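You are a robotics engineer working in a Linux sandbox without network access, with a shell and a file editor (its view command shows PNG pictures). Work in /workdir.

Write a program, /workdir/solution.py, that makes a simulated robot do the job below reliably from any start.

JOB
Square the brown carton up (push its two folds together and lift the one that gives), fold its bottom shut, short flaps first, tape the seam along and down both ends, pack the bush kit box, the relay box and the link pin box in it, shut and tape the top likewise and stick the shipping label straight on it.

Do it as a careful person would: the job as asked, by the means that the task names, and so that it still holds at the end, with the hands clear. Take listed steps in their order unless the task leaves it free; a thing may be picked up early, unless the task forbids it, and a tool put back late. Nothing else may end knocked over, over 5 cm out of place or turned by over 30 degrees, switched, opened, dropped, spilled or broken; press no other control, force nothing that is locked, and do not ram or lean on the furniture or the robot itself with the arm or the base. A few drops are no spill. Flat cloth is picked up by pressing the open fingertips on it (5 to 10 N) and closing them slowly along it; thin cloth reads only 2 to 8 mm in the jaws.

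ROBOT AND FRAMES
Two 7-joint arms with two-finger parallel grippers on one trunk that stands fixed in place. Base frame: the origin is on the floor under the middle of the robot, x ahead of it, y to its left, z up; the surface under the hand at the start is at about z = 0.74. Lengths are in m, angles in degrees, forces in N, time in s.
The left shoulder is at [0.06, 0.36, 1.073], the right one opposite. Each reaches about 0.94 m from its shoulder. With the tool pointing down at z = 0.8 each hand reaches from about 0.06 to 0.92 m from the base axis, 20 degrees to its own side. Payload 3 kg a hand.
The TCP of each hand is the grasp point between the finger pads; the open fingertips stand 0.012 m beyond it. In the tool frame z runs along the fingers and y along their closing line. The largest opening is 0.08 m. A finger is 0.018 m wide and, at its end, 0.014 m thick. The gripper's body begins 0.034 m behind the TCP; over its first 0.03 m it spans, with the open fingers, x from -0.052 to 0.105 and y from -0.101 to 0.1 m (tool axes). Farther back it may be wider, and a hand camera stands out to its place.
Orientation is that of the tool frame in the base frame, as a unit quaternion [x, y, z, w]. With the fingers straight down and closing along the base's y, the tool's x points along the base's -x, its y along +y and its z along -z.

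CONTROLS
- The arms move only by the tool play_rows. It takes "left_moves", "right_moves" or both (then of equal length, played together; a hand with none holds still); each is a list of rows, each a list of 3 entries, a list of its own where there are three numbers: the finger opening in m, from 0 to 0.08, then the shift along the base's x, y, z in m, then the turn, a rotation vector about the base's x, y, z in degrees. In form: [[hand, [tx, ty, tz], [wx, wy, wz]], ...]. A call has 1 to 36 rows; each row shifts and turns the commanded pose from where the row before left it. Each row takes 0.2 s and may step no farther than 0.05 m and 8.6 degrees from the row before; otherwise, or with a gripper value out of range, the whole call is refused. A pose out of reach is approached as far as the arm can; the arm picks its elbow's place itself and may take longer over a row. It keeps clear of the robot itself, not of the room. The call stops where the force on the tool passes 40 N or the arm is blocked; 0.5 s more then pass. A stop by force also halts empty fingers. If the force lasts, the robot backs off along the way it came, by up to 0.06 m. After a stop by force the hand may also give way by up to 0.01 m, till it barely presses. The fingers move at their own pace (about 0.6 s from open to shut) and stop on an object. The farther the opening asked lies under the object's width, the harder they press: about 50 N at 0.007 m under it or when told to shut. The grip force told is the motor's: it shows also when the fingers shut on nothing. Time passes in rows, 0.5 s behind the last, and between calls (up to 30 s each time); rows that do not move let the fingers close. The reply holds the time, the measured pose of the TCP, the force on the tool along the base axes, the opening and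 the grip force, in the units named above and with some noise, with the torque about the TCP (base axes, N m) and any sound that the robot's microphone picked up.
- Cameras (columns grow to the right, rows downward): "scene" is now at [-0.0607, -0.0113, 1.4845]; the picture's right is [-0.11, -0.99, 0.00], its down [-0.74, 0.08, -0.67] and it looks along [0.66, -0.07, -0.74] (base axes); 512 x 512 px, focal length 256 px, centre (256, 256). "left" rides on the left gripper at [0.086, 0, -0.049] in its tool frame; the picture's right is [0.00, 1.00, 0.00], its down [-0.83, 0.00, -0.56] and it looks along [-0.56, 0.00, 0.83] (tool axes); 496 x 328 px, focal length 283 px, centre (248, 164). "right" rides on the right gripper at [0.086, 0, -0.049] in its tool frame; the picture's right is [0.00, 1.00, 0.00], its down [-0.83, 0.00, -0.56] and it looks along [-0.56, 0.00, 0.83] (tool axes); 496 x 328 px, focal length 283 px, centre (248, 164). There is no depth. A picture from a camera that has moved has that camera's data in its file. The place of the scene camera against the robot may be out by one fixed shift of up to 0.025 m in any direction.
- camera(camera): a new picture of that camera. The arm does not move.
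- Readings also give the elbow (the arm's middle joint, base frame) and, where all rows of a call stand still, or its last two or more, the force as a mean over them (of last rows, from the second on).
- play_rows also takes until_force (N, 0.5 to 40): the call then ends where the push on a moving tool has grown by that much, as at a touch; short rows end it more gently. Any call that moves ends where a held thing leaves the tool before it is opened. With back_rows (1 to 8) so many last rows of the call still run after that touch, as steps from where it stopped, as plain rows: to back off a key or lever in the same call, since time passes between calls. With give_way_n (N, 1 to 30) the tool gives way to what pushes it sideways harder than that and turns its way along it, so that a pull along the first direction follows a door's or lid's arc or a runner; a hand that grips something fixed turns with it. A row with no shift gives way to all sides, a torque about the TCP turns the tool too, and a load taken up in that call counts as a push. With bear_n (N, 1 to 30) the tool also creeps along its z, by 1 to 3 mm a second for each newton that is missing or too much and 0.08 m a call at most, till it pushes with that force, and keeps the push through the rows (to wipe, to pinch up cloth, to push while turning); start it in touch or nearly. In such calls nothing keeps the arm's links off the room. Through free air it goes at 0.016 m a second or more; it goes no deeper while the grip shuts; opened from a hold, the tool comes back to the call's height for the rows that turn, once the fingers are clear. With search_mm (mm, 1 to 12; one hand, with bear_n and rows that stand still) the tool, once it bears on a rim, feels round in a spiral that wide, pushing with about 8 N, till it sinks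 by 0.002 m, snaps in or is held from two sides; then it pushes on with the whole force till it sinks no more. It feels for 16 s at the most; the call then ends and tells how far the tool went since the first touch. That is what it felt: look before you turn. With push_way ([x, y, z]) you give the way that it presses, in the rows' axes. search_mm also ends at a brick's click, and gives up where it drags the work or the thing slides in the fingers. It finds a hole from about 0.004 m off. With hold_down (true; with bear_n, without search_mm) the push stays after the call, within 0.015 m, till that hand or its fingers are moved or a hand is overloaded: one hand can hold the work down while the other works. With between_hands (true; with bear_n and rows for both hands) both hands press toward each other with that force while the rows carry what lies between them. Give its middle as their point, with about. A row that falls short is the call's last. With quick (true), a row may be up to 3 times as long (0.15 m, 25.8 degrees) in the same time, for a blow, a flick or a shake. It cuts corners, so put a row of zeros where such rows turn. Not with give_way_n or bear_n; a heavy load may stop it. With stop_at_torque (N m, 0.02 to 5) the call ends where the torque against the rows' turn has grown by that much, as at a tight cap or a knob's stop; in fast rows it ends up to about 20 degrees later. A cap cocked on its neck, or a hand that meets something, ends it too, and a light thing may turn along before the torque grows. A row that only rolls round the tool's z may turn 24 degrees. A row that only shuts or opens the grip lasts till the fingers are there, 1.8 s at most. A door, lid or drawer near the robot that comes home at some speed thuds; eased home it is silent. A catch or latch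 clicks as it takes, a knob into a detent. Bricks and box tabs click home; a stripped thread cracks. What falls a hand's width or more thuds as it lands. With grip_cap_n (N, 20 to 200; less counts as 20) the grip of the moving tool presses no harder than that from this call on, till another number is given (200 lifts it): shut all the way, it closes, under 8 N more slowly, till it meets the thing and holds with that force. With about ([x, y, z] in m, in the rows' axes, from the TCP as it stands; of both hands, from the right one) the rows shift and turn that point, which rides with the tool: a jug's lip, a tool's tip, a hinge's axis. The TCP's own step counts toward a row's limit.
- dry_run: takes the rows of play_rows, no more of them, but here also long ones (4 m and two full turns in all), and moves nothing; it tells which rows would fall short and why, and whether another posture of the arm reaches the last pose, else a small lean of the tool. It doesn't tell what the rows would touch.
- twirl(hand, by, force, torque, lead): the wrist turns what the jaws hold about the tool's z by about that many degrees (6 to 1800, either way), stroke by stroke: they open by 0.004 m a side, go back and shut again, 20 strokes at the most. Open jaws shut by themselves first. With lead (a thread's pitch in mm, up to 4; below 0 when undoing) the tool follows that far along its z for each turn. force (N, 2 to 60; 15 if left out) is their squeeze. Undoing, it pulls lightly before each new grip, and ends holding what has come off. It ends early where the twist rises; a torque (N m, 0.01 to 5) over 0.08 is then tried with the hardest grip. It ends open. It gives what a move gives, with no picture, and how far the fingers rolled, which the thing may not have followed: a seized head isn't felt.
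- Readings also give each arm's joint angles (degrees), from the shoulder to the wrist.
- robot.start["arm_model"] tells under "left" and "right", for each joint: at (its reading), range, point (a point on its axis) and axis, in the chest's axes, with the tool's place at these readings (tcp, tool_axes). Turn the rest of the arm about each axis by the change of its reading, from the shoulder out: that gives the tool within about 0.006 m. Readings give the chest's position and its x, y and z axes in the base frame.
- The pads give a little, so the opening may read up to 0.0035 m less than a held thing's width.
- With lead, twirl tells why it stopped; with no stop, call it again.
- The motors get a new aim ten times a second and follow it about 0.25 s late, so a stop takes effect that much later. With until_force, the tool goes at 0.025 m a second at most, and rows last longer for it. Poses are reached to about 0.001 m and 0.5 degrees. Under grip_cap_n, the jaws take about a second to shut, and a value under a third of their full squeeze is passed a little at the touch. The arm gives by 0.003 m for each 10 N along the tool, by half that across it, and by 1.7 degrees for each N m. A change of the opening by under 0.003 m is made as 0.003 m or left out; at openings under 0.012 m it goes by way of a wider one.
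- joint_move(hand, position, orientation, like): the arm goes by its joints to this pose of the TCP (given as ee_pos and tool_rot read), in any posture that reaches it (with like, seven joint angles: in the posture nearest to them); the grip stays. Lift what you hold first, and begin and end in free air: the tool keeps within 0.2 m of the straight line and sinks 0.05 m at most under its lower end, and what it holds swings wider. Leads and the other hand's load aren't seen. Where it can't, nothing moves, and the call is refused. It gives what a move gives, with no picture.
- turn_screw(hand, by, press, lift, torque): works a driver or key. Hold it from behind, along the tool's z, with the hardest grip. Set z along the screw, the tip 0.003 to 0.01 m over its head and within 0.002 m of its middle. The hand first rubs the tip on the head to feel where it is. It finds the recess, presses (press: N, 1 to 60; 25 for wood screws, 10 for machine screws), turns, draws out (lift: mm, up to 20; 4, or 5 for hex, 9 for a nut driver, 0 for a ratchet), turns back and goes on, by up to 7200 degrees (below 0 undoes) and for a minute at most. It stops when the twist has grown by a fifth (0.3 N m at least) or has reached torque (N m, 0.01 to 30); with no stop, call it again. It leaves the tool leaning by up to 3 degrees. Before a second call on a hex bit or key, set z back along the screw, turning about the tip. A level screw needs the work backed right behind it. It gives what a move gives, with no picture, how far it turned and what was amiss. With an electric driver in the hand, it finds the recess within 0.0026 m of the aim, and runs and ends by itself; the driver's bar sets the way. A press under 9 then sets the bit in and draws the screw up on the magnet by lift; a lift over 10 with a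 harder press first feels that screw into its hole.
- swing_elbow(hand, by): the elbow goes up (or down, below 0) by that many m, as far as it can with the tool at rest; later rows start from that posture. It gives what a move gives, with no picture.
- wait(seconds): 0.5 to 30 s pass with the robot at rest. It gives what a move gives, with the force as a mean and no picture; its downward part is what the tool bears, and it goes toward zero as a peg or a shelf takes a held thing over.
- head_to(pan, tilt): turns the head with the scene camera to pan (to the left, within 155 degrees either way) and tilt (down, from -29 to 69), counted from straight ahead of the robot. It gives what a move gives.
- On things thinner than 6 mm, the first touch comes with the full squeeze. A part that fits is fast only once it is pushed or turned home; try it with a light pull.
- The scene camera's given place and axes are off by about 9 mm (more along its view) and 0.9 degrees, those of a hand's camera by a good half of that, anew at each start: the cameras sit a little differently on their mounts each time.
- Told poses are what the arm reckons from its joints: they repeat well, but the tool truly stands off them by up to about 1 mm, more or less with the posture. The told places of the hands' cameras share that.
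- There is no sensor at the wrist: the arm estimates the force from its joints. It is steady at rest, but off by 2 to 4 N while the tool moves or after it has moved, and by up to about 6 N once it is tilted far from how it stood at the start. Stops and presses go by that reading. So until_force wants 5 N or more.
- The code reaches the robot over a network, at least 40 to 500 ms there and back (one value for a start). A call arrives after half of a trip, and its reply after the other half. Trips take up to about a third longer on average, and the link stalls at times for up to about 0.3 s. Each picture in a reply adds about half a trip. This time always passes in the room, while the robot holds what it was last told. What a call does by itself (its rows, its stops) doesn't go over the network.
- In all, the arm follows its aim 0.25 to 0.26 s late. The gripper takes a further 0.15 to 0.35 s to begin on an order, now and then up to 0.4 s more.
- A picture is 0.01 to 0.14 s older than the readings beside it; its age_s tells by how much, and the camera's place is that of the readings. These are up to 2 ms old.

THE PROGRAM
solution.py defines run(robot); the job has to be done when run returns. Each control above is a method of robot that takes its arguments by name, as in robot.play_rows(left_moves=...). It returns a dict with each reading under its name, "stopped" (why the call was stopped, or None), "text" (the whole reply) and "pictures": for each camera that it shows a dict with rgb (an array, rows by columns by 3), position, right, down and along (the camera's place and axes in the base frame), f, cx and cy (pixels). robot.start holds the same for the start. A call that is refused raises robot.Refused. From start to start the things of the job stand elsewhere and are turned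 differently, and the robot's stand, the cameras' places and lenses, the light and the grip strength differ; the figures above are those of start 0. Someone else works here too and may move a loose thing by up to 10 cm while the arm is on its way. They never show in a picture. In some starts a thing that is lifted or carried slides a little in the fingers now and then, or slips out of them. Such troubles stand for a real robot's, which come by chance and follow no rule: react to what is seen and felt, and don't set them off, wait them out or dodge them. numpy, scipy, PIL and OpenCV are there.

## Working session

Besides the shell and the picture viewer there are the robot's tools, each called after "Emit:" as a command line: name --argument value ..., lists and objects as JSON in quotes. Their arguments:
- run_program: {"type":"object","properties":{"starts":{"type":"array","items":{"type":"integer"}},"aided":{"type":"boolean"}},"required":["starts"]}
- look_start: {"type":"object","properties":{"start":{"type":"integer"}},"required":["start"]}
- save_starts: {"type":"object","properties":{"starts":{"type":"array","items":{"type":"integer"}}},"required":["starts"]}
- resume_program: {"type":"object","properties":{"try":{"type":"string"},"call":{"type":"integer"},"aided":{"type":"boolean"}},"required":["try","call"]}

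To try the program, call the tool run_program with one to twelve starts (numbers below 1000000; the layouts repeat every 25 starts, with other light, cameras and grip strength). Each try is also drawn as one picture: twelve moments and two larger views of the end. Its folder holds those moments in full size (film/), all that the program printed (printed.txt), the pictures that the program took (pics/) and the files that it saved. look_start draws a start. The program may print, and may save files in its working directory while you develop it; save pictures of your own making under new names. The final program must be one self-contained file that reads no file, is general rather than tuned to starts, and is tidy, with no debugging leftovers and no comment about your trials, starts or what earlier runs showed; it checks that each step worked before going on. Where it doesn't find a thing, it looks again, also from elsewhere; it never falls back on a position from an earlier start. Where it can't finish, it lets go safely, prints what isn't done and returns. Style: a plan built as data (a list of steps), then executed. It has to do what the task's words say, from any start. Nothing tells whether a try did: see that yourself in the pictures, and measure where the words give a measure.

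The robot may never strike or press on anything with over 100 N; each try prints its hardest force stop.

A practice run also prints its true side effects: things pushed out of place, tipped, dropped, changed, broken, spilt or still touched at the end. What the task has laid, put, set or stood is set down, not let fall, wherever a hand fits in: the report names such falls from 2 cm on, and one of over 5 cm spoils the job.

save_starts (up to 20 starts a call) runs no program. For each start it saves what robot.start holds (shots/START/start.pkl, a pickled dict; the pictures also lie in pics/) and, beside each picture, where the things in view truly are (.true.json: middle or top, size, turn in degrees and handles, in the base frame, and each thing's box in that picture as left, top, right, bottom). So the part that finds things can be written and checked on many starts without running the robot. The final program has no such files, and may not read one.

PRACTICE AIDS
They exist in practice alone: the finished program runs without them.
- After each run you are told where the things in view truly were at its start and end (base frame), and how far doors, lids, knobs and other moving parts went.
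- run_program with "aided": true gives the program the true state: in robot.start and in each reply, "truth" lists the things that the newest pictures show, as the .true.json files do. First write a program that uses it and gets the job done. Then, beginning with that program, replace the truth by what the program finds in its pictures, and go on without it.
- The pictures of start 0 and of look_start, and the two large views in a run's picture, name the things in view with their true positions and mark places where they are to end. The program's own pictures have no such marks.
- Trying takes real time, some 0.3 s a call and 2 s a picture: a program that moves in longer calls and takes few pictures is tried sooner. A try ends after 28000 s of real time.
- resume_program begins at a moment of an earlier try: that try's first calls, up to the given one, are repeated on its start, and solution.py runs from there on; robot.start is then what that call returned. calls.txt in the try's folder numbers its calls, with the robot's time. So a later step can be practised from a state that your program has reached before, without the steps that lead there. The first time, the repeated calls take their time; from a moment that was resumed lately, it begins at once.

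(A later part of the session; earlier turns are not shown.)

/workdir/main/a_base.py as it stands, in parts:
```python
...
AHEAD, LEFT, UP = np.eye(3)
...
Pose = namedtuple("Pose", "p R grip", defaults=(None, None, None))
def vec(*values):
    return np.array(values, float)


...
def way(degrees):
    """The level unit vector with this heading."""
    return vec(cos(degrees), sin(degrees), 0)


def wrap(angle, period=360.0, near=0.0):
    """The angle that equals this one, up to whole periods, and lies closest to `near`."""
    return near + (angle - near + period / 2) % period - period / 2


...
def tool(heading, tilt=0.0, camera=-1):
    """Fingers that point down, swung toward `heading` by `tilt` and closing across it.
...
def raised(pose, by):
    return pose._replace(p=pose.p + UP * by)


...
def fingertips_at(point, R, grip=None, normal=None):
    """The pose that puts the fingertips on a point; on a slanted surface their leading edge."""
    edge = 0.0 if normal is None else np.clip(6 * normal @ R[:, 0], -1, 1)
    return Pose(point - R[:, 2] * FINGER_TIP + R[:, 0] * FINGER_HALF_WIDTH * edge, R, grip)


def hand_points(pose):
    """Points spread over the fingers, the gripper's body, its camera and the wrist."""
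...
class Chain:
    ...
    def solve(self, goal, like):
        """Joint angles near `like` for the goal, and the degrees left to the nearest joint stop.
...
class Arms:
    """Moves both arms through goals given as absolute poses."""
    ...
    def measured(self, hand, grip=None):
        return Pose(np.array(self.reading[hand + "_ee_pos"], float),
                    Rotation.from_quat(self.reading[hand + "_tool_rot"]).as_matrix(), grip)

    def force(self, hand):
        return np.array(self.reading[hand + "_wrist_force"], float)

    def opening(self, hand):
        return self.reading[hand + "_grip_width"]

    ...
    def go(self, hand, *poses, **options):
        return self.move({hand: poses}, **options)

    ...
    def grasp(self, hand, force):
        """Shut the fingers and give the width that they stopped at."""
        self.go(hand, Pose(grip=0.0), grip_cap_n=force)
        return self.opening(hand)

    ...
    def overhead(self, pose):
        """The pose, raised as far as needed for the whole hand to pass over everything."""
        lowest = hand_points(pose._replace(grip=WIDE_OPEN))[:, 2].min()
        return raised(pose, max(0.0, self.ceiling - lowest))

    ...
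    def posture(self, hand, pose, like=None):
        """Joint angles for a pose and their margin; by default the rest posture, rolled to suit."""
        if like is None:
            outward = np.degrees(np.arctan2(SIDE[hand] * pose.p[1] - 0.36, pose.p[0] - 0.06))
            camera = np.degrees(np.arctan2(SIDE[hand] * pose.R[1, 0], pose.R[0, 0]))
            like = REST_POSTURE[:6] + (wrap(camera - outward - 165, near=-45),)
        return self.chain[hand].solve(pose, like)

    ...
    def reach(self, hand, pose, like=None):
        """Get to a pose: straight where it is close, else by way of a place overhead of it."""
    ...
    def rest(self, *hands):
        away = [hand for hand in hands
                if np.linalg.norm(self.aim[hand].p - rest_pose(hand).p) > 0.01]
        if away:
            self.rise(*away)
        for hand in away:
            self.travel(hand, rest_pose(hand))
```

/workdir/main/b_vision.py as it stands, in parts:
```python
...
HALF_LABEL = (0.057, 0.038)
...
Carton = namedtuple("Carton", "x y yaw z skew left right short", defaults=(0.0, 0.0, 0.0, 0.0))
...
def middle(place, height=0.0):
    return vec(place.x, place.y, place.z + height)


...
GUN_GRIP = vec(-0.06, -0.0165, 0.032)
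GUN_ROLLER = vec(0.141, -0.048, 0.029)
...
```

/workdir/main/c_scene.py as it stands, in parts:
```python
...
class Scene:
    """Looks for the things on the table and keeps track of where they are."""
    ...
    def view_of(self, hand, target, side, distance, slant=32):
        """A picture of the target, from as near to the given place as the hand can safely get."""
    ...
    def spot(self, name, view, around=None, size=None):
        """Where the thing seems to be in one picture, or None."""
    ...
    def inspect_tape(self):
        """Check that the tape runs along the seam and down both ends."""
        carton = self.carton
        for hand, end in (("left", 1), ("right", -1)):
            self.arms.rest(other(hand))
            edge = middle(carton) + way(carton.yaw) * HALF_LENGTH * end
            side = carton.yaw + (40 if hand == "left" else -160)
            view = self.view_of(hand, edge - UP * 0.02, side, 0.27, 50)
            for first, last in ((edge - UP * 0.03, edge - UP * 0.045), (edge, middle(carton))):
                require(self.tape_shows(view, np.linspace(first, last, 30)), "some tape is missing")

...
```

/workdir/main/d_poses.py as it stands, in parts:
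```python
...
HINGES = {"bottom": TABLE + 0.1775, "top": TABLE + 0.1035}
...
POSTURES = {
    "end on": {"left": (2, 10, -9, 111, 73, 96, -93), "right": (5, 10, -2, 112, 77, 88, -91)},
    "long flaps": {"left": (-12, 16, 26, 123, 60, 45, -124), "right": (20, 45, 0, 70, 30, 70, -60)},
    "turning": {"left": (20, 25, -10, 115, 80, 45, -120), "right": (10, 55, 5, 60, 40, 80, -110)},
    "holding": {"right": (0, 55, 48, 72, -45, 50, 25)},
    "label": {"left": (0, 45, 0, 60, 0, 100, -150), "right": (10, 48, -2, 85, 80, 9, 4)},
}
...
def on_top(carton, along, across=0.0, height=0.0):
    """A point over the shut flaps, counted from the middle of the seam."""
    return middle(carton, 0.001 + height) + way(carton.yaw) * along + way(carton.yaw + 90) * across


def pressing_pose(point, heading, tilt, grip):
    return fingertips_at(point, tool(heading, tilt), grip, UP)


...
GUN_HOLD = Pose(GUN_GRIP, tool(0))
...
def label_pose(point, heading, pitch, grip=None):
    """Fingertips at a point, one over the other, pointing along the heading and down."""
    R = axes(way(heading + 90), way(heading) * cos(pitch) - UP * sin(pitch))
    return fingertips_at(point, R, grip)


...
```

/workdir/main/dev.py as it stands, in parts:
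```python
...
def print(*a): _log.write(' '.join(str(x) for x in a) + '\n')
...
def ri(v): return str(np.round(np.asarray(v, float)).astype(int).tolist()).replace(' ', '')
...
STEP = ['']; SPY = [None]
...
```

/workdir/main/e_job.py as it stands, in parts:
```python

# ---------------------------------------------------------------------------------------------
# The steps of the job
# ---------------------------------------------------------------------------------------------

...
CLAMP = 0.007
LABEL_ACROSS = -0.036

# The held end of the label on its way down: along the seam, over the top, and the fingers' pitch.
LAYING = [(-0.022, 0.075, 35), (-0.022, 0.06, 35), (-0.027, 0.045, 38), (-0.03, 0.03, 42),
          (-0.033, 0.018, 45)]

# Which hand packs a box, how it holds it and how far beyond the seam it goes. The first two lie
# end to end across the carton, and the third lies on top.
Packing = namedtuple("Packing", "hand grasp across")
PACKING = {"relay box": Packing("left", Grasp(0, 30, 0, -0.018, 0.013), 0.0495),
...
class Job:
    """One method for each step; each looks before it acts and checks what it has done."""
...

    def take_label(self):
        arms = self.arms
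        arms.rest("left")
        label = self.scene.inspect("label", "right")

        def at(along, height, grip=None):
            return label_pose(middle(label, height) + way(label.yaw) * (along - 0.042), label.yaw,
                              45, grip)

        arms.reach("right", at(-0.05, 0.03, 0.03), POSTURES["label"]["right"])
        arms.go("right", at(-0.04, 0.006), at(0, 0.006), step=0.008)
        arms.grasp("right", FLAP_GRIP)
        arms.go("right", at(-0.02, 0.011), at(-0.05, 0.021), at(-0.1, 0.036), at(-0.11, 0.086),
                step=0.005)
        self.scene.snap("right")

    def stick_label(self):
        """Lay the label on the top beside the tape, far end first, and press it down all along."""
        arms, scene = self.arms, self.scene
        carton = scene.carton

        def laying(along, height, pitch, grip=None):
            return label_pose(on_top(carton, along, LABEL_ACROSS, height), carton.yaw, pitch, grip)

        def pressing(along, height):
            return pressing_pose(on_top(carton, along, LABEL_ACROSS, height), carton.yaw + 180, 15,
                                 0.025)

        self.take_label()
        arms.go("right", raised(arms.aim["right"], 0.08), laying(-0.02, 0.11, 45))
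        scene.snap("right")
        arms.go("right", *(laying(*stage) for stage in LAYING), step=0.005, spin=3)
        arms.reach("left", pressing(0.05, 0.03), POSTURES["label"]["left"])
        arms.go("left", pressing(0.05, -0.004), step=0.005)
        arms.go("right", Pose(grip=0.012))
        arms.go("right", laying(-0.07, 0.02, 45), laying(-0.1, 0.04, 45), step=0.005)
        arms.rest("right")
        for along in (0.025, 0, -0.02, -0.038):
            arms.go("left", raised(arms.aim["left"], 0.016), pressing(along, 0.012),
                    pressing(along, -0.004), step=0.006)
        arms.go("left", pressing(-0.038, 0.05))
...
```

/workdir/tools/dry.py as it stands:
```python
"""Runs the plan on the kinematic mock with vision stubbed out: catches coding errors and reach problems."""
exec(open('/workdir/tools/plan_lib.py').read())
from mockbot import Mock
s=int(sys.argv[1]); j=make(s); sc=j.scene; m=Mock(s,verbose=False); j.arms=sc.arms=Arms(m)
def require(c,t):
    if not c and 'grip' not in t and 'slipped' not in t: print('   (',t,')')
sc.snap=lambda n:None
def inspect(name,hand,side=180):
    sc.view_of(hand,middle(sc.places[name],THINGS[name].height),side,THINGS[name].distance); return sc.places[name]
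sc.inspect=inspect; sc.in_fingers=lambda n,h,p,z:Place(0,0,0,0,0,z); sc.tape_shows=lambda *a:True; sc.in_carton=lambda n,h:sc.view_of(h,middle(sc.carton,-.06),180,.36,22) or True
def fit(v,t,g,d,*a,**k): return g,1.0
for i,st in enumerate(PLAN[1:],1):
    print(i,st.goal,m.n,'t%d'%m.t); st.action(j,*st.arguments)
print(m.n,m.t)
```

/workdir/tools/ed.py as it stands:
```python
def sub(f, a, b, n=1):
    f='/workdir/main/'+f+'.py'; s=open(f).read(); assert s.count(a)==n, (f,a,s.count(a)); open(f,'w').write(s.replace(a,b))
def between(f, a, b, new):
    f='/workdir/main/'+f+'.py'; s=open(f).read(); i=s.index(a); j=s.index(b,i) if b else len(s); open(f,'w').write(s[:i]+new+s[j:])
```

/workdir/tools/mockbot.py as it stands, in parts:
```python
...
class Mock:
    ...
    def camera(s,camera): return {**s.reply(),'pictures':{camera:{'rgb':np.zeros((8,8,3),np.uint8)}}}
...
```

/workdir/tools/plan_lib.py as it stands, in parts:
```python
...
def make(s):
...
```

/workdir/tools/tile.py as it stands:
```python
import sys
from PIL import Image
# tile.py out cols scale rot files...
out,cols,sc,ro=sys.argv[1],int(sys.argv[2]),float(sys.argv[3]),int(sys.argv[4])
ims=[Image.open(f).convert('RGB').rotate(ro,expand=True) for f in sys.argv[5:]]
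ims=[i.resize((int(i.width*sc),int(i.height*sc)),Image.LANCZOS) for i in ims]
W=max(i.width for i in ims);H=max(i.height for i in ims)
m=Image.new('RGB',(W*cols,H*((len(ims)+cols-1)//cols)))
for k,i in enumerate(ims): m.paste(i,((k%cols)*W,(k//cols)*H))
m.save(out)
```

```bash
cd /workdir && for f in 33 34 35; do echo "== $f"; sed -n '/^def run/,$p' src/ex$f.py | cut -c1-200 | head -32; done; for d in runs/03[5-9]* runs/04[0-6]*; do if grep -qi 'label' $d/log.txt $d/printed.txt 2>/dev/null; then echo $d; fi; done; ls runs | sed -n 30,48p | tr '\n' ' '
```

```text
== 33
def run(robot):
    b=Bot(robot); b.grip={'left':0.07,'right':0.03}
    def lab(tag,cam='right'):
        b.truth={}; b.cam(cam,tag); t=b.truth.get('shipping label'); print(tag,t and {k:v for k,v in t.items() if k not in('name','box')},b.force('right'),b.last['right_grip_width'])
    def side(hd,a,cam=1):
        h=dirv(hd); t=np.radians(a); z=h*np.cos(t)-Z*np.sin(t); x=np.cross(Z,h)*cam; return np.column_stack([x,np.cross(z,x),z])
    b.cam('scene'); print([t for n,t in b.truth.items() if 'leaflet' in n or 'feeder' in n or 'label' in n])
    jgo(b,'right',A(0.88,-0.08,1.0),tool(30,35,-1),[15,25,0,85,0,40,-165]); b.cam('right','leaf')
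    L=A(0.933,-0.275,0.815); h=dirv(19); E=L-h*0.057; R=side(19,45,1); p=E+h*0.018-R[:,2]*0.012
    jgo(b,'right',p-h*0.05+Z*0.15,R,[10,48,-2,85,80,9,4]); lab('l0')
    b.go('right',(p-h*0.04,R,0.03),step=0.02); b.go('right',(p,R),step=0.005); lab('l1')
    b.go('right',(None,None,0.0)); lab('l2')
    for k,(a,u) in enumerate(((0.02,0.005),(0.05,0.015),(0.10,0.03),(0.11,0.08))):
        b.go('right',(p-h*a+Z*u,R),step=0.005); lab('m%d'%k)
    lab('s','scene')
== 34
def run(robot):
    b=Bot(robot); b.grip={'left':0.08,'right':0.0}
    C=A(0.699,0.065,0.919); d=dirv(25); n=dirv(115); L=C-n*0.035
    def lab(tag,cam='left'):
        b.truth={}; b.cam(cam,tag); t=b.truth.get('shipping label')
        if t: e=A(t['centre'])-L; print(tag,'s%.3f l%.3f h%.3f'%(e@d,e@n,e[2]),t['yaw'],t['tilt'],t['foot_top_z'],b.force('right'),b.force('left'))
    def side(hd,a,cam=1):
        h=dirv(hd); t=np.radians(a); z=h*np.cos(t)-Z*np.sin(t); x=np.cross(Z,h)*cam; return np.column_stack([x,np.cross(z,x),z])
    def to(tag,s,h,a,g=None,**kw):
        R=side(25,a); b.go('right',(L+d*s+Z*h-R[:,2]*0.012,R,g),**{'step':0.005,'turn':3,**kw})
        if tag: lab(tag)
    jgo(b,'left',A(0.66,0.22,0.99),tool(-70,35,-1),[0,40,10,110,30,60,-60]); b.go('left',(None,None,0.08))
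    b.go('right',(b.cmd['right'][0]+Z*0.15,None))
    to('a',-0.02,0.11,45,step=0.04,turn=8); to('b',-0.022,0.075,35); to('c',-0.022,0.06,35); to('d',-0.027,0.045,38); to('e',-0.030,0.03,42); to('f',-0.033,0.018,45)
    to('g',-0.033,0.018,45,0.012); to('h',-0.05,0.018,45); to('i',-0.07,0.02,45); to('j',-0.10,0.04,45)
== 35
def run(robot):
    b=Bot(robot); b.grip={'left':0.08,'right':0.0}
    C=A(0.699,0.065,0.919); d=dirv(25); n=dirv(115); L=C-n*0.035
    def lab(tag,cam='scene'):
        b.truth={}; b.cam(cam,tag); t=b.truth.get('shipping label')
        if t: e=A(t['centre'])-L; print(tag,'s%.3f l%.3f h%.3f'%(e@d,e@n,e[2]),t['yaw'],t['tilt'],t['foot_top_z'],b.force('right'),b.force('left'))
    def side(hd,a,cam=1):
        h=dirv(hd); t=np.radians(a); z=h*np.cos(t)-Z*np.sin(t); x=np.cross(Z,h)*cam; return np.column_stack([x,np.cross(z,x),z])
    def to(tag,s,h,a,g=None,**kw):
        R=side(25,a); b.go('right',(L+d*s+Z*h-R[:,2]*0.012,R,g),**{'step':0.005,'turn':3,**kw})
        if tag: lab(tag,'left')
    def pr(s,h,t=15,g=0.025):
        R=tool(205,t,-1); return L+d*s+Z*h-R[:,2]*0.012-R[:,0]*0.009*min(1,t/8),R,g
    p,R,g=pr(0.06,0.08); jgo(b,'left',p+n*0.05,R,[0,45,0,60,0,100,-150]); b.go('left',pr(0.05,0.03))
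    b.go('left',pr(0.05,-0.004),step=0.005); lab('p','left')
    to('g',-0.033,0.018,45,0.012); to('h',-0.043,0.018,45); to('i',-0.053,0.018,45); to('j',-0.07,0.02,45); to('k',-0.10,0.04,45)
    b.go('right',(b.cmd['right'][0]+Z*0.05-n*0.12,None)); jgo(b,'right',A(0.6,-0.35,1.08),DOWN,[10,5,4,115,0,60,15])
    for s in(0.025,0,-0.02,-0.038):
        b.go('left',(b.cmd['left'][0]+Z*0.012,None),pr(s,0.012),step=0.01); b.go('left',pr(s,-0.004),step=0.005); lab('q%d'%(s*1000),'left')
    b.go('left',pr(0,0.1)); lab('e','left')
032_start0 033_start0 034_start0 035_start0 036_start0 037_start0 038_start0 039_start0 040_start0 041_start0 042_start0 043_start0 044_start0 045_start0 046_start0 047_start0 048_start0 049_start0 050_start0 
```

```bash
cd /workdir && for d in runs/04[2-8]*; do if grep -q "^l0\|^m0\|^q25\|^g s" $d/printed.txt 2>/dev/null; then echo $d; grep -v '^\[' $d/printed.txt | cut -c1-190 | head -16; ls $d | tr '\n' ' '; fi; done
```

```text
(no output)
```

```bash
cd /workdir && grep -l "m0 \|q25 \|^j s" runs/*/printed.txt runs/*/log.txt 2>/dev/null; ls runs/*/ | grep -i '^m0\|^l1\|^q25' ; ls -d runs/*/m0* runs/*/*l1* runs/*/*q25* 2>/dev/null; ls runs/044_start0
```

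```text
runs/050_start0/log.txt
runs/051_start0/log.txt
runs/052_start0/log.txt
l10.png
l1.png
m0.png
q25.png
runs/041_start0/l10.png
runs/050_start0/l1.png
runs/050_start0/m0.png
runs/052_start0/q25.png
calls.txt
e.png
film
film.png
in.png
log.txt
pics
printed.txt
solution.py
```

```bash
cd /workdir && for r in 050 051 052; do echo $r; cut -c1-200 runs/${r}_start0/log.txt | grep -v '^\[' | head -14; done; python tools/tile.py view/a.png 4 0.65 0 runs/050_start0/{l1,l2,m0,m2}.png runs/051_start0/{a,c,f,j}.png runs/052_start0/{p,k,q25,e}.png
```

```text
050
l0 {'centre': [0.933, -0.275, 0.815], 'size': [0.076, 0.114, 0.0], 'yaw': -71.0, 'tilt': 0, 'foot_top_z': [0.814, 0.816]} [-2.2  1.5 -2.3] 0.0696
l1 {'centre': [0.933, -0.275, 0.815], 'size': [0.076, 0.114, 0.0], 'yaw': -71.0, 'tilt': 0, 'foot_top_z': [0.814, 0.816]} [-3.5  2.2 -3. ] 0.0297
l2 {'centre': [0.927, -0.277, 0.842], 'size': [0.076, 0.114, 0.0], 'yaw': -71.0, 'tilt': 46, 'foot_top_z': [0.815, 0.869]} [ 0.   1.2 15. ] 0.0003
m0 {'centre': [0.905, -0.284, 0.831], 'size': [0.076, 0.114, 0.0], 'yaw': -71.0, 'tilt': 45, 'foot_top_z': [0.804, 0.858]} [-3.2  0.1 -3. ] 0.0003
m1 {'centre': [0.886, -0.29, 0.828], 'size': [0.076, 0.114, 0.0], 'yaw': -71.0, 'tilt': 1, 'foot_top_z': [0.814, 0.842]} [-1.1  1.5 -2.5] 0.0003
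m2 {'centre': [0.823, -0.312, 0.811], 'size': [0.076, 0.114, 0.0], 'yaw': -71.0, 'tilt': 55, 'foot_top_z': [0.766, 0.857]} [-1.4  0.2 -1.4] 0.0003
m3 {'centre': [0.813, -0.315, 0.861], 'size': [0.076, 0.114, 0.0], 'yaw': -71.0, 'tilt': 55, 'foot_top_z': [0.816, 0.906]} [-1.8  1.8 -2.5] 0.0003
s {'centre': [0.813, -0.315, 0.861], 'size': [0.076, 0.114, 0.0], 'yaw': -71.0, 'tilt': 55, 'foot_top_z': [0.816, 0.906]} [-1.8  1.8 -2.5] 0.0003
051
a s0.002 l0.002 h0.077 -64.0 55 [0.95, 1.041] [-1.8  1.  -1.4] [-0.1 -0.8  0.2]
b s0.004 l0.001 h0.044 -65.0 47 [0.924, 1.003] [-2.1  2.7 -1.4] [-0.8 -0.8  0.2]
c s0.009 l0.001 h0.035 -65.0 40 [0.919, 0.989] [-2.1  1.5 -2.1] [-0.8 -0.9  0.2]
d s0.009 l0.001 h0.028 -64.0 29 [0.919, 0.974] [-3.5  1.2 -1.7] [-0.8 -0.5 -0.1]
e s0.009 l0.002 h0.021 -64.0 20 [0.919, 0.96] [-2.8  0.2 -1.8] [-0.9 -0.7 -0.5]
f s0.007 l0.002 h0.015 -64.0 1 [0.919, 0.949] [-2.5  0.9 -1.4] [-1.4 -0.8 -0.6]
g s0.004 l0.002 h0.013 -64.0 3 [0.919, 0.945] [-2.4  1.2 -1.4] [-1.3 -0.9 -0.7]
h s-0.012 l0.001 h0.013 -65.0 16 [0.919, 0.945] [-1.4  2.2 -1.6] [-1.4 -0.9 -0.7]
i s-0.031 l-0.006 h0.014 -72.0 16 [0.919, 0.947] [-1.7  0.9 -1.2] [-1.3 -0.8 -0.7]
j s-0.067 l-0.019 h0.024 -87.0 35 [0.919, 0.967] [-2.3  1.7 -3.3] [-1.3 -0.8 -0.7]
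052
p s0.006 l0.001 h0.014 -64.0 1 [0.919, 0.948] [-1.5  0.9 -3.6] [-3.1  0.3  9.3]
g s0.004 l0.001 h0.013 -65.0 0 [0.919, 0.945] [-3.7  1.6 -1.5] [-1.8 -0.2  8.5]
h s0.002 l0.001 h0.010 -65.0 0 [0.919, 0.939] [-3.4  1.2 -2.4] [-1.7 -0.1  8.5]
i s-0.000 l0.001 h0.000 -65.0 0 [0.919, 0.919] [-2.7  1.3 -3.3] [-1.9 -0.3  8.8]
j s-0.000 l0.001 h0.000 -65.0 0 [0.919, 0.919] [-3.2  1.  -0.5] [-1.9  0.   8.6]
k s-0.000 l0.001 h0.000 -65.0 0 [0.919, 0.919] [-2.1  2.  -2.6] [-1.8  0.   8.7]
q25 s-0.000 l0.001 h0.000 -65.0 0 [0.919, 0.919] [-0.4 -0.2 -1.2] [-4.5 -0.3  8.8]
q0 s-0.000 l0.001 h0.000 -65.0 0 [0.919, 0.919] [-0.5  0.4 -0.9] [-3.3 -0.9  8. ]
q-20 s-0.001 l0.000 h0.000 -65.0 0 [0.919, 0.919] [-0.5  0.5 -1. ] [-3.2 -0.4 10.5]
q-38 s-0.000 l0.001 h0.000 -65.0 0 [0.919, 0.919] [-0.7  0.5 -0.9] [ 0.2 -1.3  9.6]
e s-0.000 l0.001 h0.000 -65.0 0 [0.919, 0.919] [-1.4  0.2 -1.5] [-1.6 -0.3 -0.5]
```

View /workdir/view/a.png

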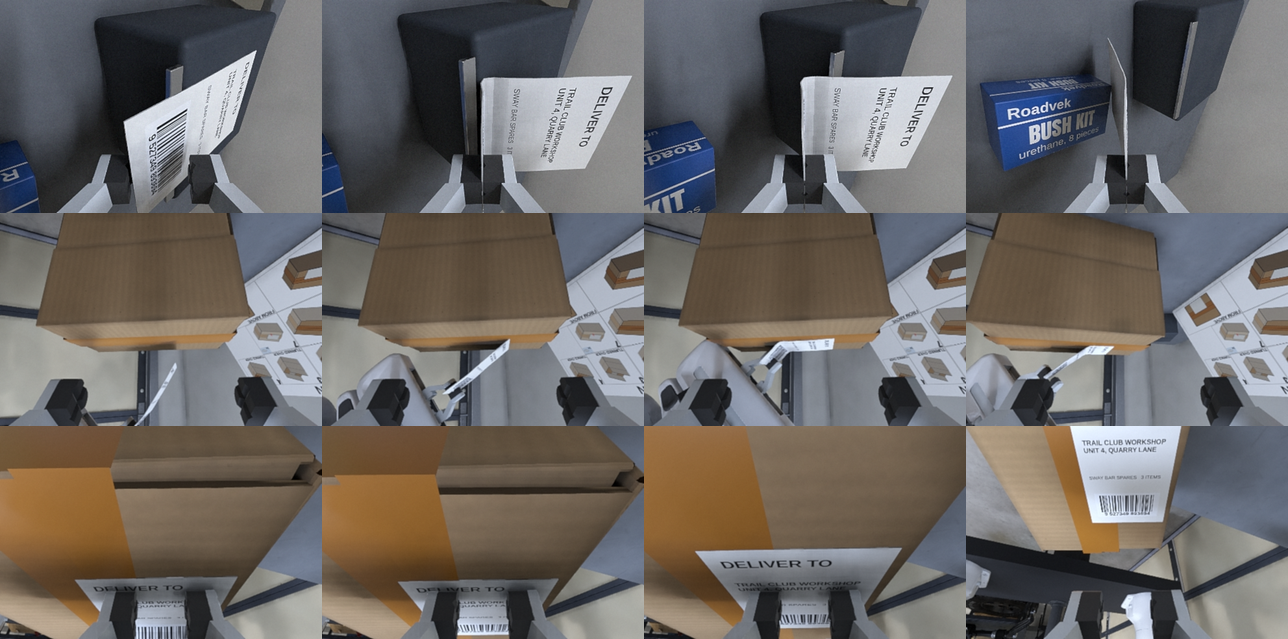

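```bash
cd /workdir && cat tools/plan_lib.py | cut -c1-200; cat > x/lab_pose.py <<'E'
exec(open('/workdir/tools/plan_lib.py').read())
j=make(0); A=j.arms
from scipy.spatial import cKDTree
def dense(p):
    return hand_points(p)
for across in(-0.036,0.036):
  for hd in(180,-160,-140,-120):
    for tilt in(0,10,20,30):
      for cam in(-1,1):
        worst=99;g=1;qq=None
        for x,y in((0.67,0.04),(0.71,0.04),(0.69,-0.04),(0.69,0.12)):
            c=Carton(x,y,25,HINGES['top'])
            r=label_pose(on_top(c,-0.027,across,0.018),25,45,0.012)
            l=fingertips_at(on_top(c,0.043,across,-0.004),tool(25+hd,tilt,cam),0.025,UP)
            g=min(g,cKDTree(dense(r)).query(dense(l))[0].min())
            q,m=A.posture('left',l); m=min(m,A.posture('left',raised(l,0.15))[1]); worst=min(worst,m); qq=q if qq is None else qq
        if worst>0 and g>0.015: print(across,hd,tilt,cam,'gap %.3f margin %.0f'%(g,worst),np.round(qq).astype(int))
E
python x/lab_pose.py
```

```text
import sys,pickle,time; sys.path.insert(0,'/workdir/tools'); from lay import layout
exec(''.join(open(f'/workdir/main/{f}.py').read() for f in('a_base','b_vision','c_scene','d_poses','e_job')))
def r3(v,k=2): return str(np.round(np.asarray(v,float),k).tolist()).replace(' ','')
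def make(s):
    T=layout(s); st=pickle.load(open(f'/workdir/shots/{s}/start.pkl','rb')); R=type('R',(),{'start':st}); j=Job(R); sc=j.scene
    v=View(sc.cameras['scene'],st['pictures']['scene']); b=sc.spot('bush kit box',v); d=np.array(b[:2])-T['bush kit box']['centre'][:2]
    e=table_edges(v); sc.near,sc.left,sc.right=e[0]-d[0],e[1]-d[1],e[2]-d[1]; f=board_foot(v); sc.board=(min(f[0],1.08)-d[0],f[1],f[2])
    for n in BOXES: t=T[n]; sc.places[n]=Place(*t['centre'][:2],t['yaw']+90*(n=='relay box'),size=BOXES[n][0])
    t=T.get('red tape gun'); sc.places['tape gun']=Place(*t['centre'][:2],t['yaw']) if t else Place(.78,sc.left-.26,0)
    t=T['shipping label']; sc.places['label']=Place(*t['centre'][:2],wrap(t['yaw']+90,180),.815)
    t=T['brown carton inside']; p=vec(*t['top'])+.075*way(t['yaw'])+.045*way(t['yaw']+90); sc.places['flat carton']=Place(p[0],p[1],t['yaw'])
    sc.survey=lambda:0; j.survey(); return j
0.036 180 20 -1 gap 0.016 margin 37 [  12   48   10   78    7   69 -138]
0.036 -160 30 -1 gap 0.022 margin 39 [   8   49   11   78   19   70 -127]
```

```bash
cd /workdir && cat > x/lab_pose.py <<'E'
exec(open('/workdir/tools/plan_lib.py').read())
j=make(0); A=j.arms
from scipy.spatial import cKDTree
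import collections
S=[make(s).site[:2].round(2).tolist() for s in range(25)]; print(collections.Counter(map(tuple,S)))
across=0.036
for hd in(180,-165,-150,-135):
    for tilt in(15,25,35,45):
        ms=[];g=1
        for x,y in sorted(set(map(tuple,S))):
            c=Carton(x+0.01,y,25,HINGES['top'])
            r=label_pose(on_top(c,-0.027,across,0.018),25,45,0.012)
            l=fingertips_at(on_top(c,0.043,across,-0.004),tool(25+hd,tilt,-1),0.025,UP)
            g=min(g,cKDTree(hand_points(r)).query(hand_points(l))[0].min())
            like=(10,48,10,78,10,70,-130)
            ms.append(min(A.posture('left',l,like)[1],A.posture('left',A.overhead(l),like)[1]))
        print(hd,tilt,'gap %.3f'%g,np.round(ms).astype(int).tolist())
E
python x/lab_pose.py
```

```text
Traceback (most recent call last):
  File "/workdir/x/lab_pose.py", line 5, in <module>
    S=[make(s).site[:2].round(2).tolist() for s in range(25)]; print(collections.Counter(map(tuple,S)))
       ~~~~^^^
  File "<string>", line 6, in make
TypeError: 'NoneType' object is not subscriptable
```

```bash
cd /workdir && python - <<'E'
s=open('tools/plan_lib.py').read()
s=s.replace("b=sc.spot('bush kit box',v);","sc.left,sc.right=0.8,-0.8; b=sc.spot('bush kit box',v);")
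open('tools/plan_lib.py','w').write(s)
E
python x/lab_pose.py
```

```text
Counter({(0.63, 0.04): 4, (0.66, 0.04): 2, (0.64, 0.02): 2, (0.64, 0.12): 2, (0.63, 0.08): 2, (0.68, 0.04): 1, (0.67, 0.08): 1, (0.67, 0.02): 1, (0.63, 0.12): 1, (0.64, -0.01): 1, (0.67, 0.04): 1, (0.63, 0.0): 1, (0.67, -0.03): 1, (0.65, 0.04): 1, (0.66, 0.03): 1, (0.64, 0.05): 1, (0.66, 0.05): 1, (0.64, 0.01): 1})
180 15 gap 0.007 [56, 59, 61, 63, 54, 55, 56, 58, 62, 56, 53, 54, 55, 46, 51, 52, 55, 50]
180 25 gap 0.025 [51, 54, 56, 58, 48, 50, 50, 52, 56, 50, 47, 48, 48, -1, 42, 45, 48, 39]
180 35 gap 0.035 [43, 47, 49, 51, 31, 38, 41, 45, 49, 37, -1, -1, 25, -1, -1, -1, -1, -1]
180 45 gap 0.049 [-1, -1, 35, 40, -1, -1, -1, -1, 28, -1, -1, -1, -1, -1, -1, -1, -1, -1]
-165 15 gap 0.010 [58, 60, 63, 64, 56, 57, 58, 60, 63, 57, 55, 56, 56, 49, 53, 54, 56, 52]
-165 25 gap 0.018 [54, 57, 59, 60, 52, 53, 54, 55, 59, 53, 51, 51, 52, 44, 48, 49, 52, 47]
-165 35 gap 0.030 [49, 51, 53, 55, 46, 48, 48, 50, 53, 48, 45, 45, 46, -1, 42, 43, 45, 37]
-165 45 gap 0.043 [43, 45, 47, 49, 40, 41, 42, 44, 47, 41, 32, 34, 37, -1, -1, -1, 29, -1]
-150 15 gap 0.009 [59, 62, 64, 66, 57, 59, 59, 61, 64, 59, 57, 57, 58, 51, 55, 56, 58, 54]
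-150 25 gap 0.012 [57, 59, 61, 63, 55, 56, 57, 58, 61, 56, 54, 55, 55, 48, 52, 53, 55, 51]
-150 35 gap 0.024 [54, 56, 58, 59, 52, 53, 53, 55, 57, 53, 51, 51, 51, 45, 48, 49, 51, 47]
-150 45 gap 0.037 [50, 52, 53, 54, 48, 49, 49, 50, 53, 48, 46, 46, 47, 40, 43, 44, 46, 42]
-135 15 gap 0.002 [61, 63, 65, 67, 59, 60, 61, 63, 66, 61, 59, 59, 60, 53, 56, 58, 60, 56]
-135 25 gap 0.011 [60, 62, 64, 65, 58, 59, 60, 61, 64, 59, 57, 58, 58, 52, 55, 56, 58, 55]
-135 35 gap 0.017 [58, 60, 62, 63, 56, 57, 58, 59, 61, 57, 55, 56, 56, 50, 53, 54, 56, 52]
-135 45 gap 0.028 [55, 57, 58, 59, 53, 54, 55, 56, 58, 54, 52, 52, 53, 47, 50, 51, 52, 49]
```

```bash
cd /workdir && python - <<'E'
exec(open('tools/ed.py').read())
between('e_job','    def take_label(self):','\n\n# -------','''    def take_label(self):
        """Pinch the end that stands out over the feeder, and draw the label off."""
        arms = self.arms
        arms.rest("left")
        label = self.scene.inspect("label", "right")

        def at(along, height, grip=None):
            end = middle(label, height) - way(label.yaw) * HALF_LABEL[0]
            return label_pose(end + way(label.yaw) * along, label.yaw, 45, grip)

        arms.reach("right", at(-0.035, 0.04, 0.06), POSTURES["label"]["right"])
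        arms.go("right", at(-0.015, 0.009), at(LABEL_PINCH, 0.009), step=0.008)
        arms.grasp("right", 200)
        arms.go("right", at(0.005, 0.016), at(-0.03, 0.026), at(-0.08, 0.04), at(-0.09, 0.09),
                step=0.005, least=2)
        self.scene.snap("right")

    def stick_label(self):
        """Lay the label on the top beside the tape, far end first, and press it down all along."""
        arms, scene = self.arms, self.scene
        carton = scene.carton

        def laying(along, height, pitch, grip=None):
            return label_pose(on_top(carton, along, LABEL_ACROSS, height), carton.yaw, pitch, grip)

        def pressing(along, height, heading=-150, tilt=32):
            return pressing_pose(on_top(carton, along, LABEL_ACROSS, height), carton.yaw + heading,
                                 tilt, 0.025)

        self.take_label()
        arms.go("right", raised(arms.aim["right"], 0.08), laying(-0.015, 0.11, 45))
        scene.snap("right")
        for side, slant in ((80, 50), (60, 45)):
            scene.view_of("left", on_top(carton, 0.005, LABEL_ACROSS, 0.08), side, 0.33, slant)
        arms.go("right", *(laying(*stage) for stage in LAYING), step=0.005, spin=3)
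        scene.snap("left")
        arms.reach("left", pressing(0.08, 0.07), POSTURES["label"]["left"])
        arms.go("left", pressing(0.043, 0.02))
        scene.snap("left")
        arms.go("left", pressing(0.043, -0.004), step=0.005)
        arms.go("right", Pose(grip=0.012))
        arms.go("right", laying(-0.07, 0.02, 45), laying(-0.1, 0.04, 45), step=0.005)
        scene.snap("left")
        arms.rest("right")
        for along in (0.022, 0, -0.022, -0.044):
            arms.go("left", raised(arms.aim["left"], 0.016), pressing(along, 0.012, -180, 10),
                    pressing(along, -0.004, -180, 10), step=0.006)
        arms.go("left", raised(arms.aim["left"], 0.05))
        scene.view_of("left", on_top(carton, 0, LABEL_ACROSS), 120, 0.24)
''')
sub('e_job','LABEL_ACROSS = -0.036\n','LABEL_ACROSS = 0.036\nLABEL_PINCH = 0.025\n')
between('e_job','LAYING = [','\n\n# Which hand','''LAYING = [(-0.015, 0.07, 35), (-0.015, 0.055, 35), (-0.02, 0.042, 38), (-0.023, 0.029, 42),
          (-0.026, 0.018, 45)]''')
sub('d_poses','"left": (0, 45, 0, 60, 0, 100, -150)','"left": (10, 48, 10, 78, 20, 70, -125)')
sub('c_scene','side = carton.yaw + (40 if hand == "left" else -160)','side = carton.yaw + (62 if hand == "left" else -160)')
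E
cat > x/rowwise.py <<'E'
_call = Arms.call
def call(self, control, **kw):
    if control == 'play_rows' and STEP[0].startswith('tape') and 'right_moves' not in kw and len(kw) == 1 and len(kw['left_moves']) > 9 and 0.015 < self.opening('left') < 0.03 and self.force('right')[2] > 15:
        c = JOB[0].scene.carton; out = []
        for row in kw['left_moves']:
            rep = _call(self, control, left_moves=[row]); m = self.measured('left')
            gun = m.R @ GUN_HOLD.R.T; d = m.p - gun @ (GUN_GRIP - GUN_ROLLER) - on_top(c, 0)
            out.append('%.0f,%.0f:%.0f%s' % (d @ way(c.yaw) * 1e3, d[2] * 1e3, self.force('left') @ way(c.yaw), ''.join(l[6:] for l in rep['text'].split('\n') if l.startswith('heard')).replace(' rip', 'r')))
            if 'snap' in rep['text']: self.robot.camera(camera='left'); self.robot.camera(camera='scene')
        print('   rows', *out); return rep
    return _call(self, control, **kw)
Arms.call = call
JOB = []; _init = Job.__init__
def init(self, r): _init(self, r); JOB.append(self)
Job.__init__ = init
E
cat >> main/dev.py <<'E'
_snap = Scene.snap
def snap(self, name):
    v = _snap(self, name); t = SPY[0].truth.pop('shipping label', None) if SPY[0] and STEP[0].startswith('stick') else None
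    if t: e = vec(*t['centre']) - on_top(self.carton, 0, LABEL_ACROSS); print('   label #%d' % SPY[0].n, ri(vec(e @ way(self.carton.yaw), e @ way(self.carton.yaw + 90), e[2]) * 1e3), '%.0f' % wrap(t['yaw'] + 90 - self.carton.yaw, 180), t['tilt'], t['foot_top_z'])
    return v
Scene.snap = snap
E
tools/B from=083:20 v=21 tries=2 extra=x/rowwise.py; python tools/dry.py 0 2>&1 | tail -12 | cut -c1-150
```

```text
resume 083_start0 call 381 | calls.txt: 541 1077.7 s joint_move
   ( no tape came off the roll )
   ( the tape is not cut )
21 stick the label on 408 t922
422 r m 0 e5 z0.89 [42,41,5,109,51,-21,54]  <<<
423 l m50 e0 z0.97 [6,48,12,69,22,76,-118] gap -0.024 hand/hand <<<
424 l m52 e0 z0.92 [6,46,13,81,23,67,-120] gap -0.051 hand/hand <<<
425 l m51 e0 z0.89 [7,48,12,81,23,65,-121] gap -0.050 hand/hand <<<
426 r m11 e0 z0.89 [42,41,5,109,51,-21,54] gap -0.044 flange/hand <<<
427 r m 4 e0 z0.89 [36,31,13,127,46,-29,59] gap -0.039 flange/hand <<<
428 r m 2 e0 z0.95 [28,17,23,99,132,-31,-33] gap 0.009 fore/hand <<<
22 draw the hands clear 437 t993
439 998.6000000000449
```

```bash
cd /workdir && cat > x/lab2.py <<'E'
exec(open('/workdir/tools/plan_lib.py').read())
j=make(0); A=j.arms
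ch=A.chain['right']; print(np.degrees(ch.low).round(),np.degrees(ch.high).round())
rng=np.random.default_rng(0)
for x,y in((0.63,0.04),(0.68,0.04),(0.63,0.12),(0.67,-0.03)):
    c=Carton(x,y,25,HINGES['top'])
    for nm,r in (('lay',label_pose(on_top(c,-0.026,0.036,0.018),25,45)),('hi',label_pose(on_top(c,-0.015,0.036,0.07),25,35)),('out',label_pose(on_top(c,-0.1,0.036,0.04),25,45))):
        best=sorted([(ch.solve(r,np.array([30,38,7,118,26,-22,70])+rng.normal(0,40,7))) for _ in range(40)],key=lambda t:-t[1])[:2]
        print(x,y,nm,[(np.round(q).astype(int).tolist(),round(m)) for q,m in best])
E
python x/lab2.py; grep -n "hand" tools/mockbot.py | head -8 | cut -c1-220
```

```text
[-164.  -99. -164.    6. -164.  -33. -209.] [164.  99. 164. 174. 164. 179. 119.]
0.63 0.04 lay [([78, 44, -34, 101, 138, -1, -13], 26), ([65, 38, -24, 124, 11, -21, 105], 12)]
0.63 0.04 hi [([-73, -65, 112, 111, 135, 18, 17], 29), ([111, 76, -74, 113, 132, 25, 29], 23)]
0.63 0.04 out [([98, 38, -50, 117, 145, 3, -15], 19), ([95, 37, -48, 116, 150, 2, -23], 14)]
0.68 0.04 lay [([76, 50, -36, 98, 115, 3, 12], 36), ([74, 48, -33, 97, 116, 1, 8], 34)]
0.68 0.04 hi [([64, 41, -29, 117, 4, -26, 111], 7), ([64, 41, -29, 117, 4, -26, 110], 7)]
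0.68 0.04 out [([94, 44, -50, 114, 128, 7, 3], 36), ([85, 39, -42, 110, 138, 2, -13], 26)]
0.63 0.12 lay [([76, 49, -25, 99, 83, -9, 45], 24), ([76, 49, -25, 99, 82, -9, 45], 24)]
0.63 0.12 hi [([3, 43, 46, 104, -124, 34, -159], 40), ([92, 56, -48, 92, 129, -1, 11], 32)]
0.63 0.12 out [([92, 43, -39, 106, 125, -6, 8], 27), ([91, 43, -38, 105, 128, -6, 5], 27)]
0.67 -0.03 lay [([17, 33, 10, 107, -134, 6, -139], 30), ([58, 37, -23, 102, 155, 0, -45], 9)]
0.67 -0.03 hi [([-79, -62, 111, 115, 139, 25, 6], 25), ([100, 61, -68, 114, 139, 24, 4], 25)]
0.67 -0.03 out [([109, 54, -69, 128, 130, 25, 10], 34), ([102, 44, -62, 126, 133, 17, -2], 31)]
19:        return [(P[1],P[3],.065,'upper'),(P[3],P[4],.06,'fore'),(P[4],f-z*0.107,.055,'wrist'),(f-z*0.107,f,.048,'flange'),(p-z*0.07-R[:,1]*0.075,p-z*0.07+R[:,1]*0.075,.035,'hand'),(p-z*0.07,p-z*0.07+R[:,0]*0.09,.02,'c
41:    def joint_move(s,hand,position,orientation,like=None):
42:        K=s.K[hand]; s.cmd[hand]=(np.array(position),Rot.from_quat(orientation).as_matrix())
43:        s.q[hand],e=K.ik(*s.cmd[hand],np.radians(like) if like is not None else s.q[hand],iters=100,centre=0.0); s.t+=4
44:        s.note([hand],{hand:K.margin(s.q[hand])},{hand:e},s.gap(),{hand:s.low(hand)[0]}); return s.reply()
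```

```bash
cd /workdir && sed -n 14,30p tools/mockbot.py | cut -c1-330; cat >> tools/dry.py <<'E'
if len(sys.argv)>2: print(sc.carton)
E
python tools/dry.py 0 1 | tail -1; sed -n '/def pressing(/,/0.025)/p' main/e_job.py
```

```text
        s.q={h:np.radians(q[h]) if q and h in q else s.K[h].q0.copy() for h in H}; s.g={h:0.08 for h in H}
        s.cmd={h:s.K[h].fk(s.q[h])[:2] for h in H}; s.t=0; s.n=0; s.verbose=verbose; s.gain=gain; s.log=[]
        s.start={**s.st,**s.reply()}
    def caps(s,h):
        p,R,P,X=s.K[h].fk(s.q[h]); z=R[:,2]; f=P[6]
        return [(P[1],P[3],.065,'upper'),(P[3],P[4],.06,'fore'),(P[4],f-z*0.107,.055,'wrist'),(f-z*0.107,f,.048,'flange'),(p-z*0.07-R[:,1]*0.075,p-z*0.07+R[:,1]*0.075,.035,'hand'),(p-z*0.07,p-z*0.07+R[:,0]*0.09,.02,'cam'),(p,p-z*0.04,.015,'finger')]
    def gap(s): return min((segd(a[0],a[1],b[0],b[1])-a[2]-b[2]-(0.087 if not {'finger','cam'}&{a[3],b[3]} else 0.02),a[3]+'/'+b[3]) for a in s.caps('left') for b in s.caps('right'))
    def low(s,h): return min((min(a[0][2],a[1][2])-a[2],a[3]) for a in s.caps(h)[:4])
    def reply(s):
        o={'clock':s.t,'stopped':None,'text':'','pictures':{}}
        for h in H:
            p,R,P,X=s.K[h].fk(s.q[h])
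            o.update({h+'_ee_pos':p.tolist(),h+'_tool_rot':Rot.from_matrix(R).as_quat().tolist(),h+'_wrist_force':[0,0,0],h+'_ft_torque':[0,0,0],h+'_grip_width':s.g[h],h+'_grasp_force':0,h+'_joint angles':np.degrees(s.q[h]).round(1).tolist(),h+'_elbow':P[3].tolist()})
        return o
    def note(s,hs,m,e,gap,low):
        s.n+=1; bad=max(e.values())>3e-3 or gap[0]<0.0 or min(m.values())<6
        s.log.append((dict(m),dict(e),gap,bad))
Carton(x=np.float64(0.67627114663405), y=np.float64(0.040000000000000015), yaw=25.0, z=0.8435, skew=0.0, left=90, right=90, short=90)
        def pressing(along, height, heading=-150, tilt=32):
            return pressing_pose(on_top(carton, along, LABEL_ACROSS, height), carton.yaw + heading,
                                 tilt, 0.025)
```

Emit:
resume_program --try "083_start0" --call 381 --aided true

```text
start 0: the program ran to its end; ended at 1049 s after 228 calls; force stops 0; side effects: none; picture: runs/084_start0/film.png
truly, at the start (base frame, m): bush kit box middle [0.807, -0.333, 0.758], turned 5.0 degrees; brown carton inside top [0.671, 0.071, 0.818], turned -97.0 degrees; relay box middle [0.65, 0.245, 0.758], turned -128.0 degrees; link pin box middle [0.824, 0.265, 0.755], turned -10.0 degrees; shipping label middle [0.933, -0.275, 0.815], turned -71.0 degrees; brown carton back bottom flap middle [0.609, -0.072, 0.751], turned to 0.0 degrees (shut 90.0, open 0.0); brown carton back wall middle [0.697, -0.083, 0.751], turned to 178.0 degrees (shut 90.0, open 0.0); brown carton left bottom flap middle [0.635, 0.111, 0.748], turned to 0.0 degrees (shut 90.0, open 0.0); brown carton back top flap middle [0.785, -0.094, 0.751], turned to 0.0 degrees (shut 90.0, open 0.0); brown carton front bottom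 flap middle [0.627, 0.076, 0.742], turned to 0.0 degrees (shut 90.0, open 0.0); brown carton left wall middle [0.719, 0.101, 0.748], turned to 2.0 degrees (shut 90.0, open 0.0); brown carton left top flap middle [0.804, 0.09, 0.748], turned to 0.0 degrees (shut 90.0, open 0.0); brown carton front top flap middle [0.803, 0.055, 0.742], turned to 0.0 degrees (shut 90.0, open 0.0); label feeder middle [0.958, -0.266, 0.777], turned -71.0 degrees; red tape gun middle [0.818, 0.395, 0.769], turned -4.0 degrees
truly, at the end (base frame, m): brown carton middle [0.711, -0.027, 0.792], turned -155.0 degrees; shipping label middle [0.667, 0.075, 0.845], turned -64.0 degrees
truly, parts that move: brown carton back bottom flap turns from 90 (shut) to 0 (open) degrees: 0 at the start, -1.5 to 90.3 on the way, 90 at the end; brown carton back wall turns from 90 (shut) to 0 (open) degrees: 178 at the start, 45 to 178 on the way, 90.8 at the end; brown carton left bottom flap turns from 90 (shut) to 0 (open) degrees: 0 at the start, 0 to 94.4 on the way, 89.7 at the end; brown carton back top flap turns from 90 (shut) to 0 (open) degrees: 0 at the start, -45.9 to 90.3 on the way, 90.2 at the end; brown carton front bottom flap turns from 90 (shut) to 0 (open) degrees: 0 at the start, -1.2 to 90.3 on the way, 90 at the end; brown carton left wall turns from 90 (shut) to 0 (open) degrees: 2 at the start, 2 to 135 on the way, 89.2 at the end; brown carton left top flap turns from 90 (shut) to 0 (open) degrees: 0 at the start, -0.5 to 93.5 on the way, 89.9 at the end; brown carton front top flap turns from 90 (shut) to 0 (open) degrees: 0 at the start, -45.9 to 90.3 on the way, 90.2 at the end
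```

```bash
cd /workdir && W=420 tools/L 140 | sed 's/ q\[.*//' | head -70
```

```text
/workdir/runs/084_start0/
[20] tape the top #381 t760 real 0
   fit tape gun [0.82,0.395] -2.7 q0.99 err -0.1 -1.0 0.3
   press r 6:10.7/54.8 8:15.1/55.1 9:15.3/55.1 9:17.1/55.1 r [-7,-2,24] G50
   rows -165,26:-1 -164,22:-1 -163,18:-0 -164,13:-1 -163,9:-1 -162,5:-1 -162,1:-1 -162,-3:-1 -162,-7:-1 -160,-11:-1 -159,-16:-1 -160,-20:-1 -159,-24:-0 -159,-28:-0 -156,-32:-0 -157,-36:1 -157,-40:0 -157,-45:0 -156,-49:-1 -155,-53:-0 -155,-57:-0 -154,-62:0 -151,-62:-1 -146,-62:-1 -141,-62:-1 -138,-61:-1 -133,-62:-1
   press l 6:0.3/22.1 12:3.5/22.1 16:6.0/22.1 17:6.5/22.1 r [-7,-2,24] G50
   #435 heard snap, rip
   rows -125,-64:-8 -126,-61:-7r -125,-56:-6 -125,-51:-6 snap,r -125,-47:-6 -125,-42:-6 -125,-36:-5r -125,-32:-4 -125,-27:-4 -124,-23:-5 -125,-18:-5r -124,-13:-5 -125,-9:-5 -125,-6:-6 -124,-2:-6 -121,4:-5r -116,8:-3 -111,13:-1 -111,17:-0 -109,21:-1 -108,25:-1 -104,25:-1 -100,25:-2 -99,22:-1 -100,18:-1
   press l 3:0.3/22.1 5:0.2/22.1 8:3.2/22.1 10:6.7/22.1 r [-6,-2,24] G50
   press r 6:14.2/59.7 r [-2,1,24] G50
   rows 75,13:-1r 76,13:-1 78,13:-1 78,13:-2 79,13:-1 82,13:-1 83,13:-1 86,13:-1 87,13:-2 90,13:-1 91,13:-1 92,13:-2 94,13:-1r 97,13:-0 99,13:-0 100,13:-0 103,13:0 108,13:-1 119,7:2 123,7:0 125,7:-0 129,5:0 132,2:0 133,-2:1 134,-5:1 134,-8:-0 132,-8:0 130,-9:0
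   press l 6:2.3/22.1 11:6.5/22.1 r [-2,0,23] G50
   #510 heard snap, rip
   rows 125,-13:7 125,-17:6 124,-22:6r 125,-27:6 125,-31:5 125,-36:7 125,-40:7r 125,-45:6 124,-49:7 124,-54:8 snap,r 124,-59:6 124,-63:6r
   #539 heard snap
   rows 124,-60:5 124,-57:2 129,-56:2 133,-53:2 137,-52:1 141,-49:1 145,-48:1 150,-46:1 150,-41:1 150,-37:1 150,-32:1 151,-29:0 150,-24:-0 152,-19:0 151,-16:-0 152,-12:-0 151,-6:-1 152,-2:-0 152,2:1 153,5:0 153,10:1 153,14:0 154,19:0 154,23:0 154,28:-0 snap 154,33:-0 155,37:-0 155,41:0
   fit carton [0.6779,0.0416] 25.6 z0.844 [0,88,87,87] q0.77 | true [0.679,0.043,0.748] -155 b:90,90,89,- t:90,90,90,90 w89
[21] stick the label on #569 t973 real 420
   #570 play r [0.498,-0.086,1.055] F[-1,2,-1] g0.080
   #571 join r [0.859,-0.276,1.053] F[-3,2,-2] g0.080
   #572 play r [0.86,-0.275,0.958] F[-2,1,-1] g0.080
   label #573 [93,-432,-30] -7 0 [0.814, 0.816]
   fit label [0.933,-0.276] 18.8 q1.00 
   #574 play r [0.86,-0.275,1.053] F[-1,1,-1] g0.080
   #575 join r [0.837,-0.308,1.088] F[-3,1,-2] g0.080
   #576 play r [0.838,-0.308,0.863] F[-3,1,-3] g0.060
   #577 play r [0.895,-0.288,0.833] F[-2,0,-3] g0.060
   #578 play r [0.894,-0.288,0.834] F[-3,2,0] g0.000
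   #579 play r [0.786,-0.326,0.914] F[-3,3,-2] g0.000
   label #580 [-34,-417,32] -7 55 [0.831, 0.922]
   #581 play r [0.641,0.064,0.963] F[-3,2,-2] g0.000
   label #582 [3,1,81] 0 55 [0.88, 0.97]
   #583 join l [0.694,0.23,1.117] F[-2,1,-1] g0.080
   #584 play l [0.694,0.23,1.116] F[-2,1,-1] g0.080
   label #585 [4,0,81] 0 55 [0.88, 0.971]
   #586 play l [0.736,0.197,1.129] F[-2,-1,-1] g0.080
   label #587 [4,-1,81] 0 55 [0.88, 0.971]
   #588 play r [0.632,0.058,0.871] F[-1,2,-2] g0.000
   label #589 [10,-2,17] 0 7 [0.845, 0.879]
   #590 play l [0.734,0.107,0.929] F[-2,-1,-1] g0.025
   #591 play l [0.7,0.092,0.879] F[0,0,-1] g0.025
   label #592 [10,-2,17] 0 7 [0.845, 0.879]
   #593 play l [0.7,0.091,0.861] F[-5,1,11] g0.025
   #594 play r [0.632,0.058,0.872] F[-3,1,-3] g0.012
   #595 play r [0.565,0.027,0.893] F[-2,1,-2] g0.012
   label #596 [5,-1,5] 0 10 [0.845, 0.855]
   #597 play r [0.566,0.026,1.087] F[-3,1,-2] g0.012
   #598 join r [0.52,-0.45,1.12] F[-2,0,-1] g0.012
   #599 play l [0.676,0.08,0.859] F[-5,1,10] g0.025
   #600 play l [0.656,0.071,0.859] F[-5,2,11] g0.025
   #601 play l [0.636,0.061,0.859] F[-4,2,12] g0.025
   #602 play l [0.615,0.051,0.859] F[-4,1,11] g0.025
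   #603 play l [0.616,0.052,0.904] F[0,0,-2] g0.025
   #604 play l [0.616,0.052,1.054] F[-1,-1,-1] g0.025
   #605 join l [0.642,0.11,1.052] F[-2,0,-1] g0.025
   #606 play l [0.642,0.11,0.999] F[-2,0,-1] g0.080
   label #607 [5,-1,0] 0 0 [0.845, 0.845]
[22] draw the hands clear #607 t1046 real 548
DONE
end #609 t1049 real 550
```

```bash
cd /workdir && ls runs/084_start0/pics | grep -v json | tr '\n' ' '; F=$(ls runs/084_start0/pics/*.png | tail -11); python tools/tile.py view/a.png 4 0.68 0 $F
```

```text
432_right.png 436_left.png 489_left.png 490_scene.png 565_left.png 566_scene.png 594_left.png 595_scene.png 611_left.png 614_right.png 618_left.png 623_right.png 628_right.png 635_right.png 637_right.png 640_left.png 642_left.png 644_left.png 647_left.png 651_left.png 663_left.png 
```

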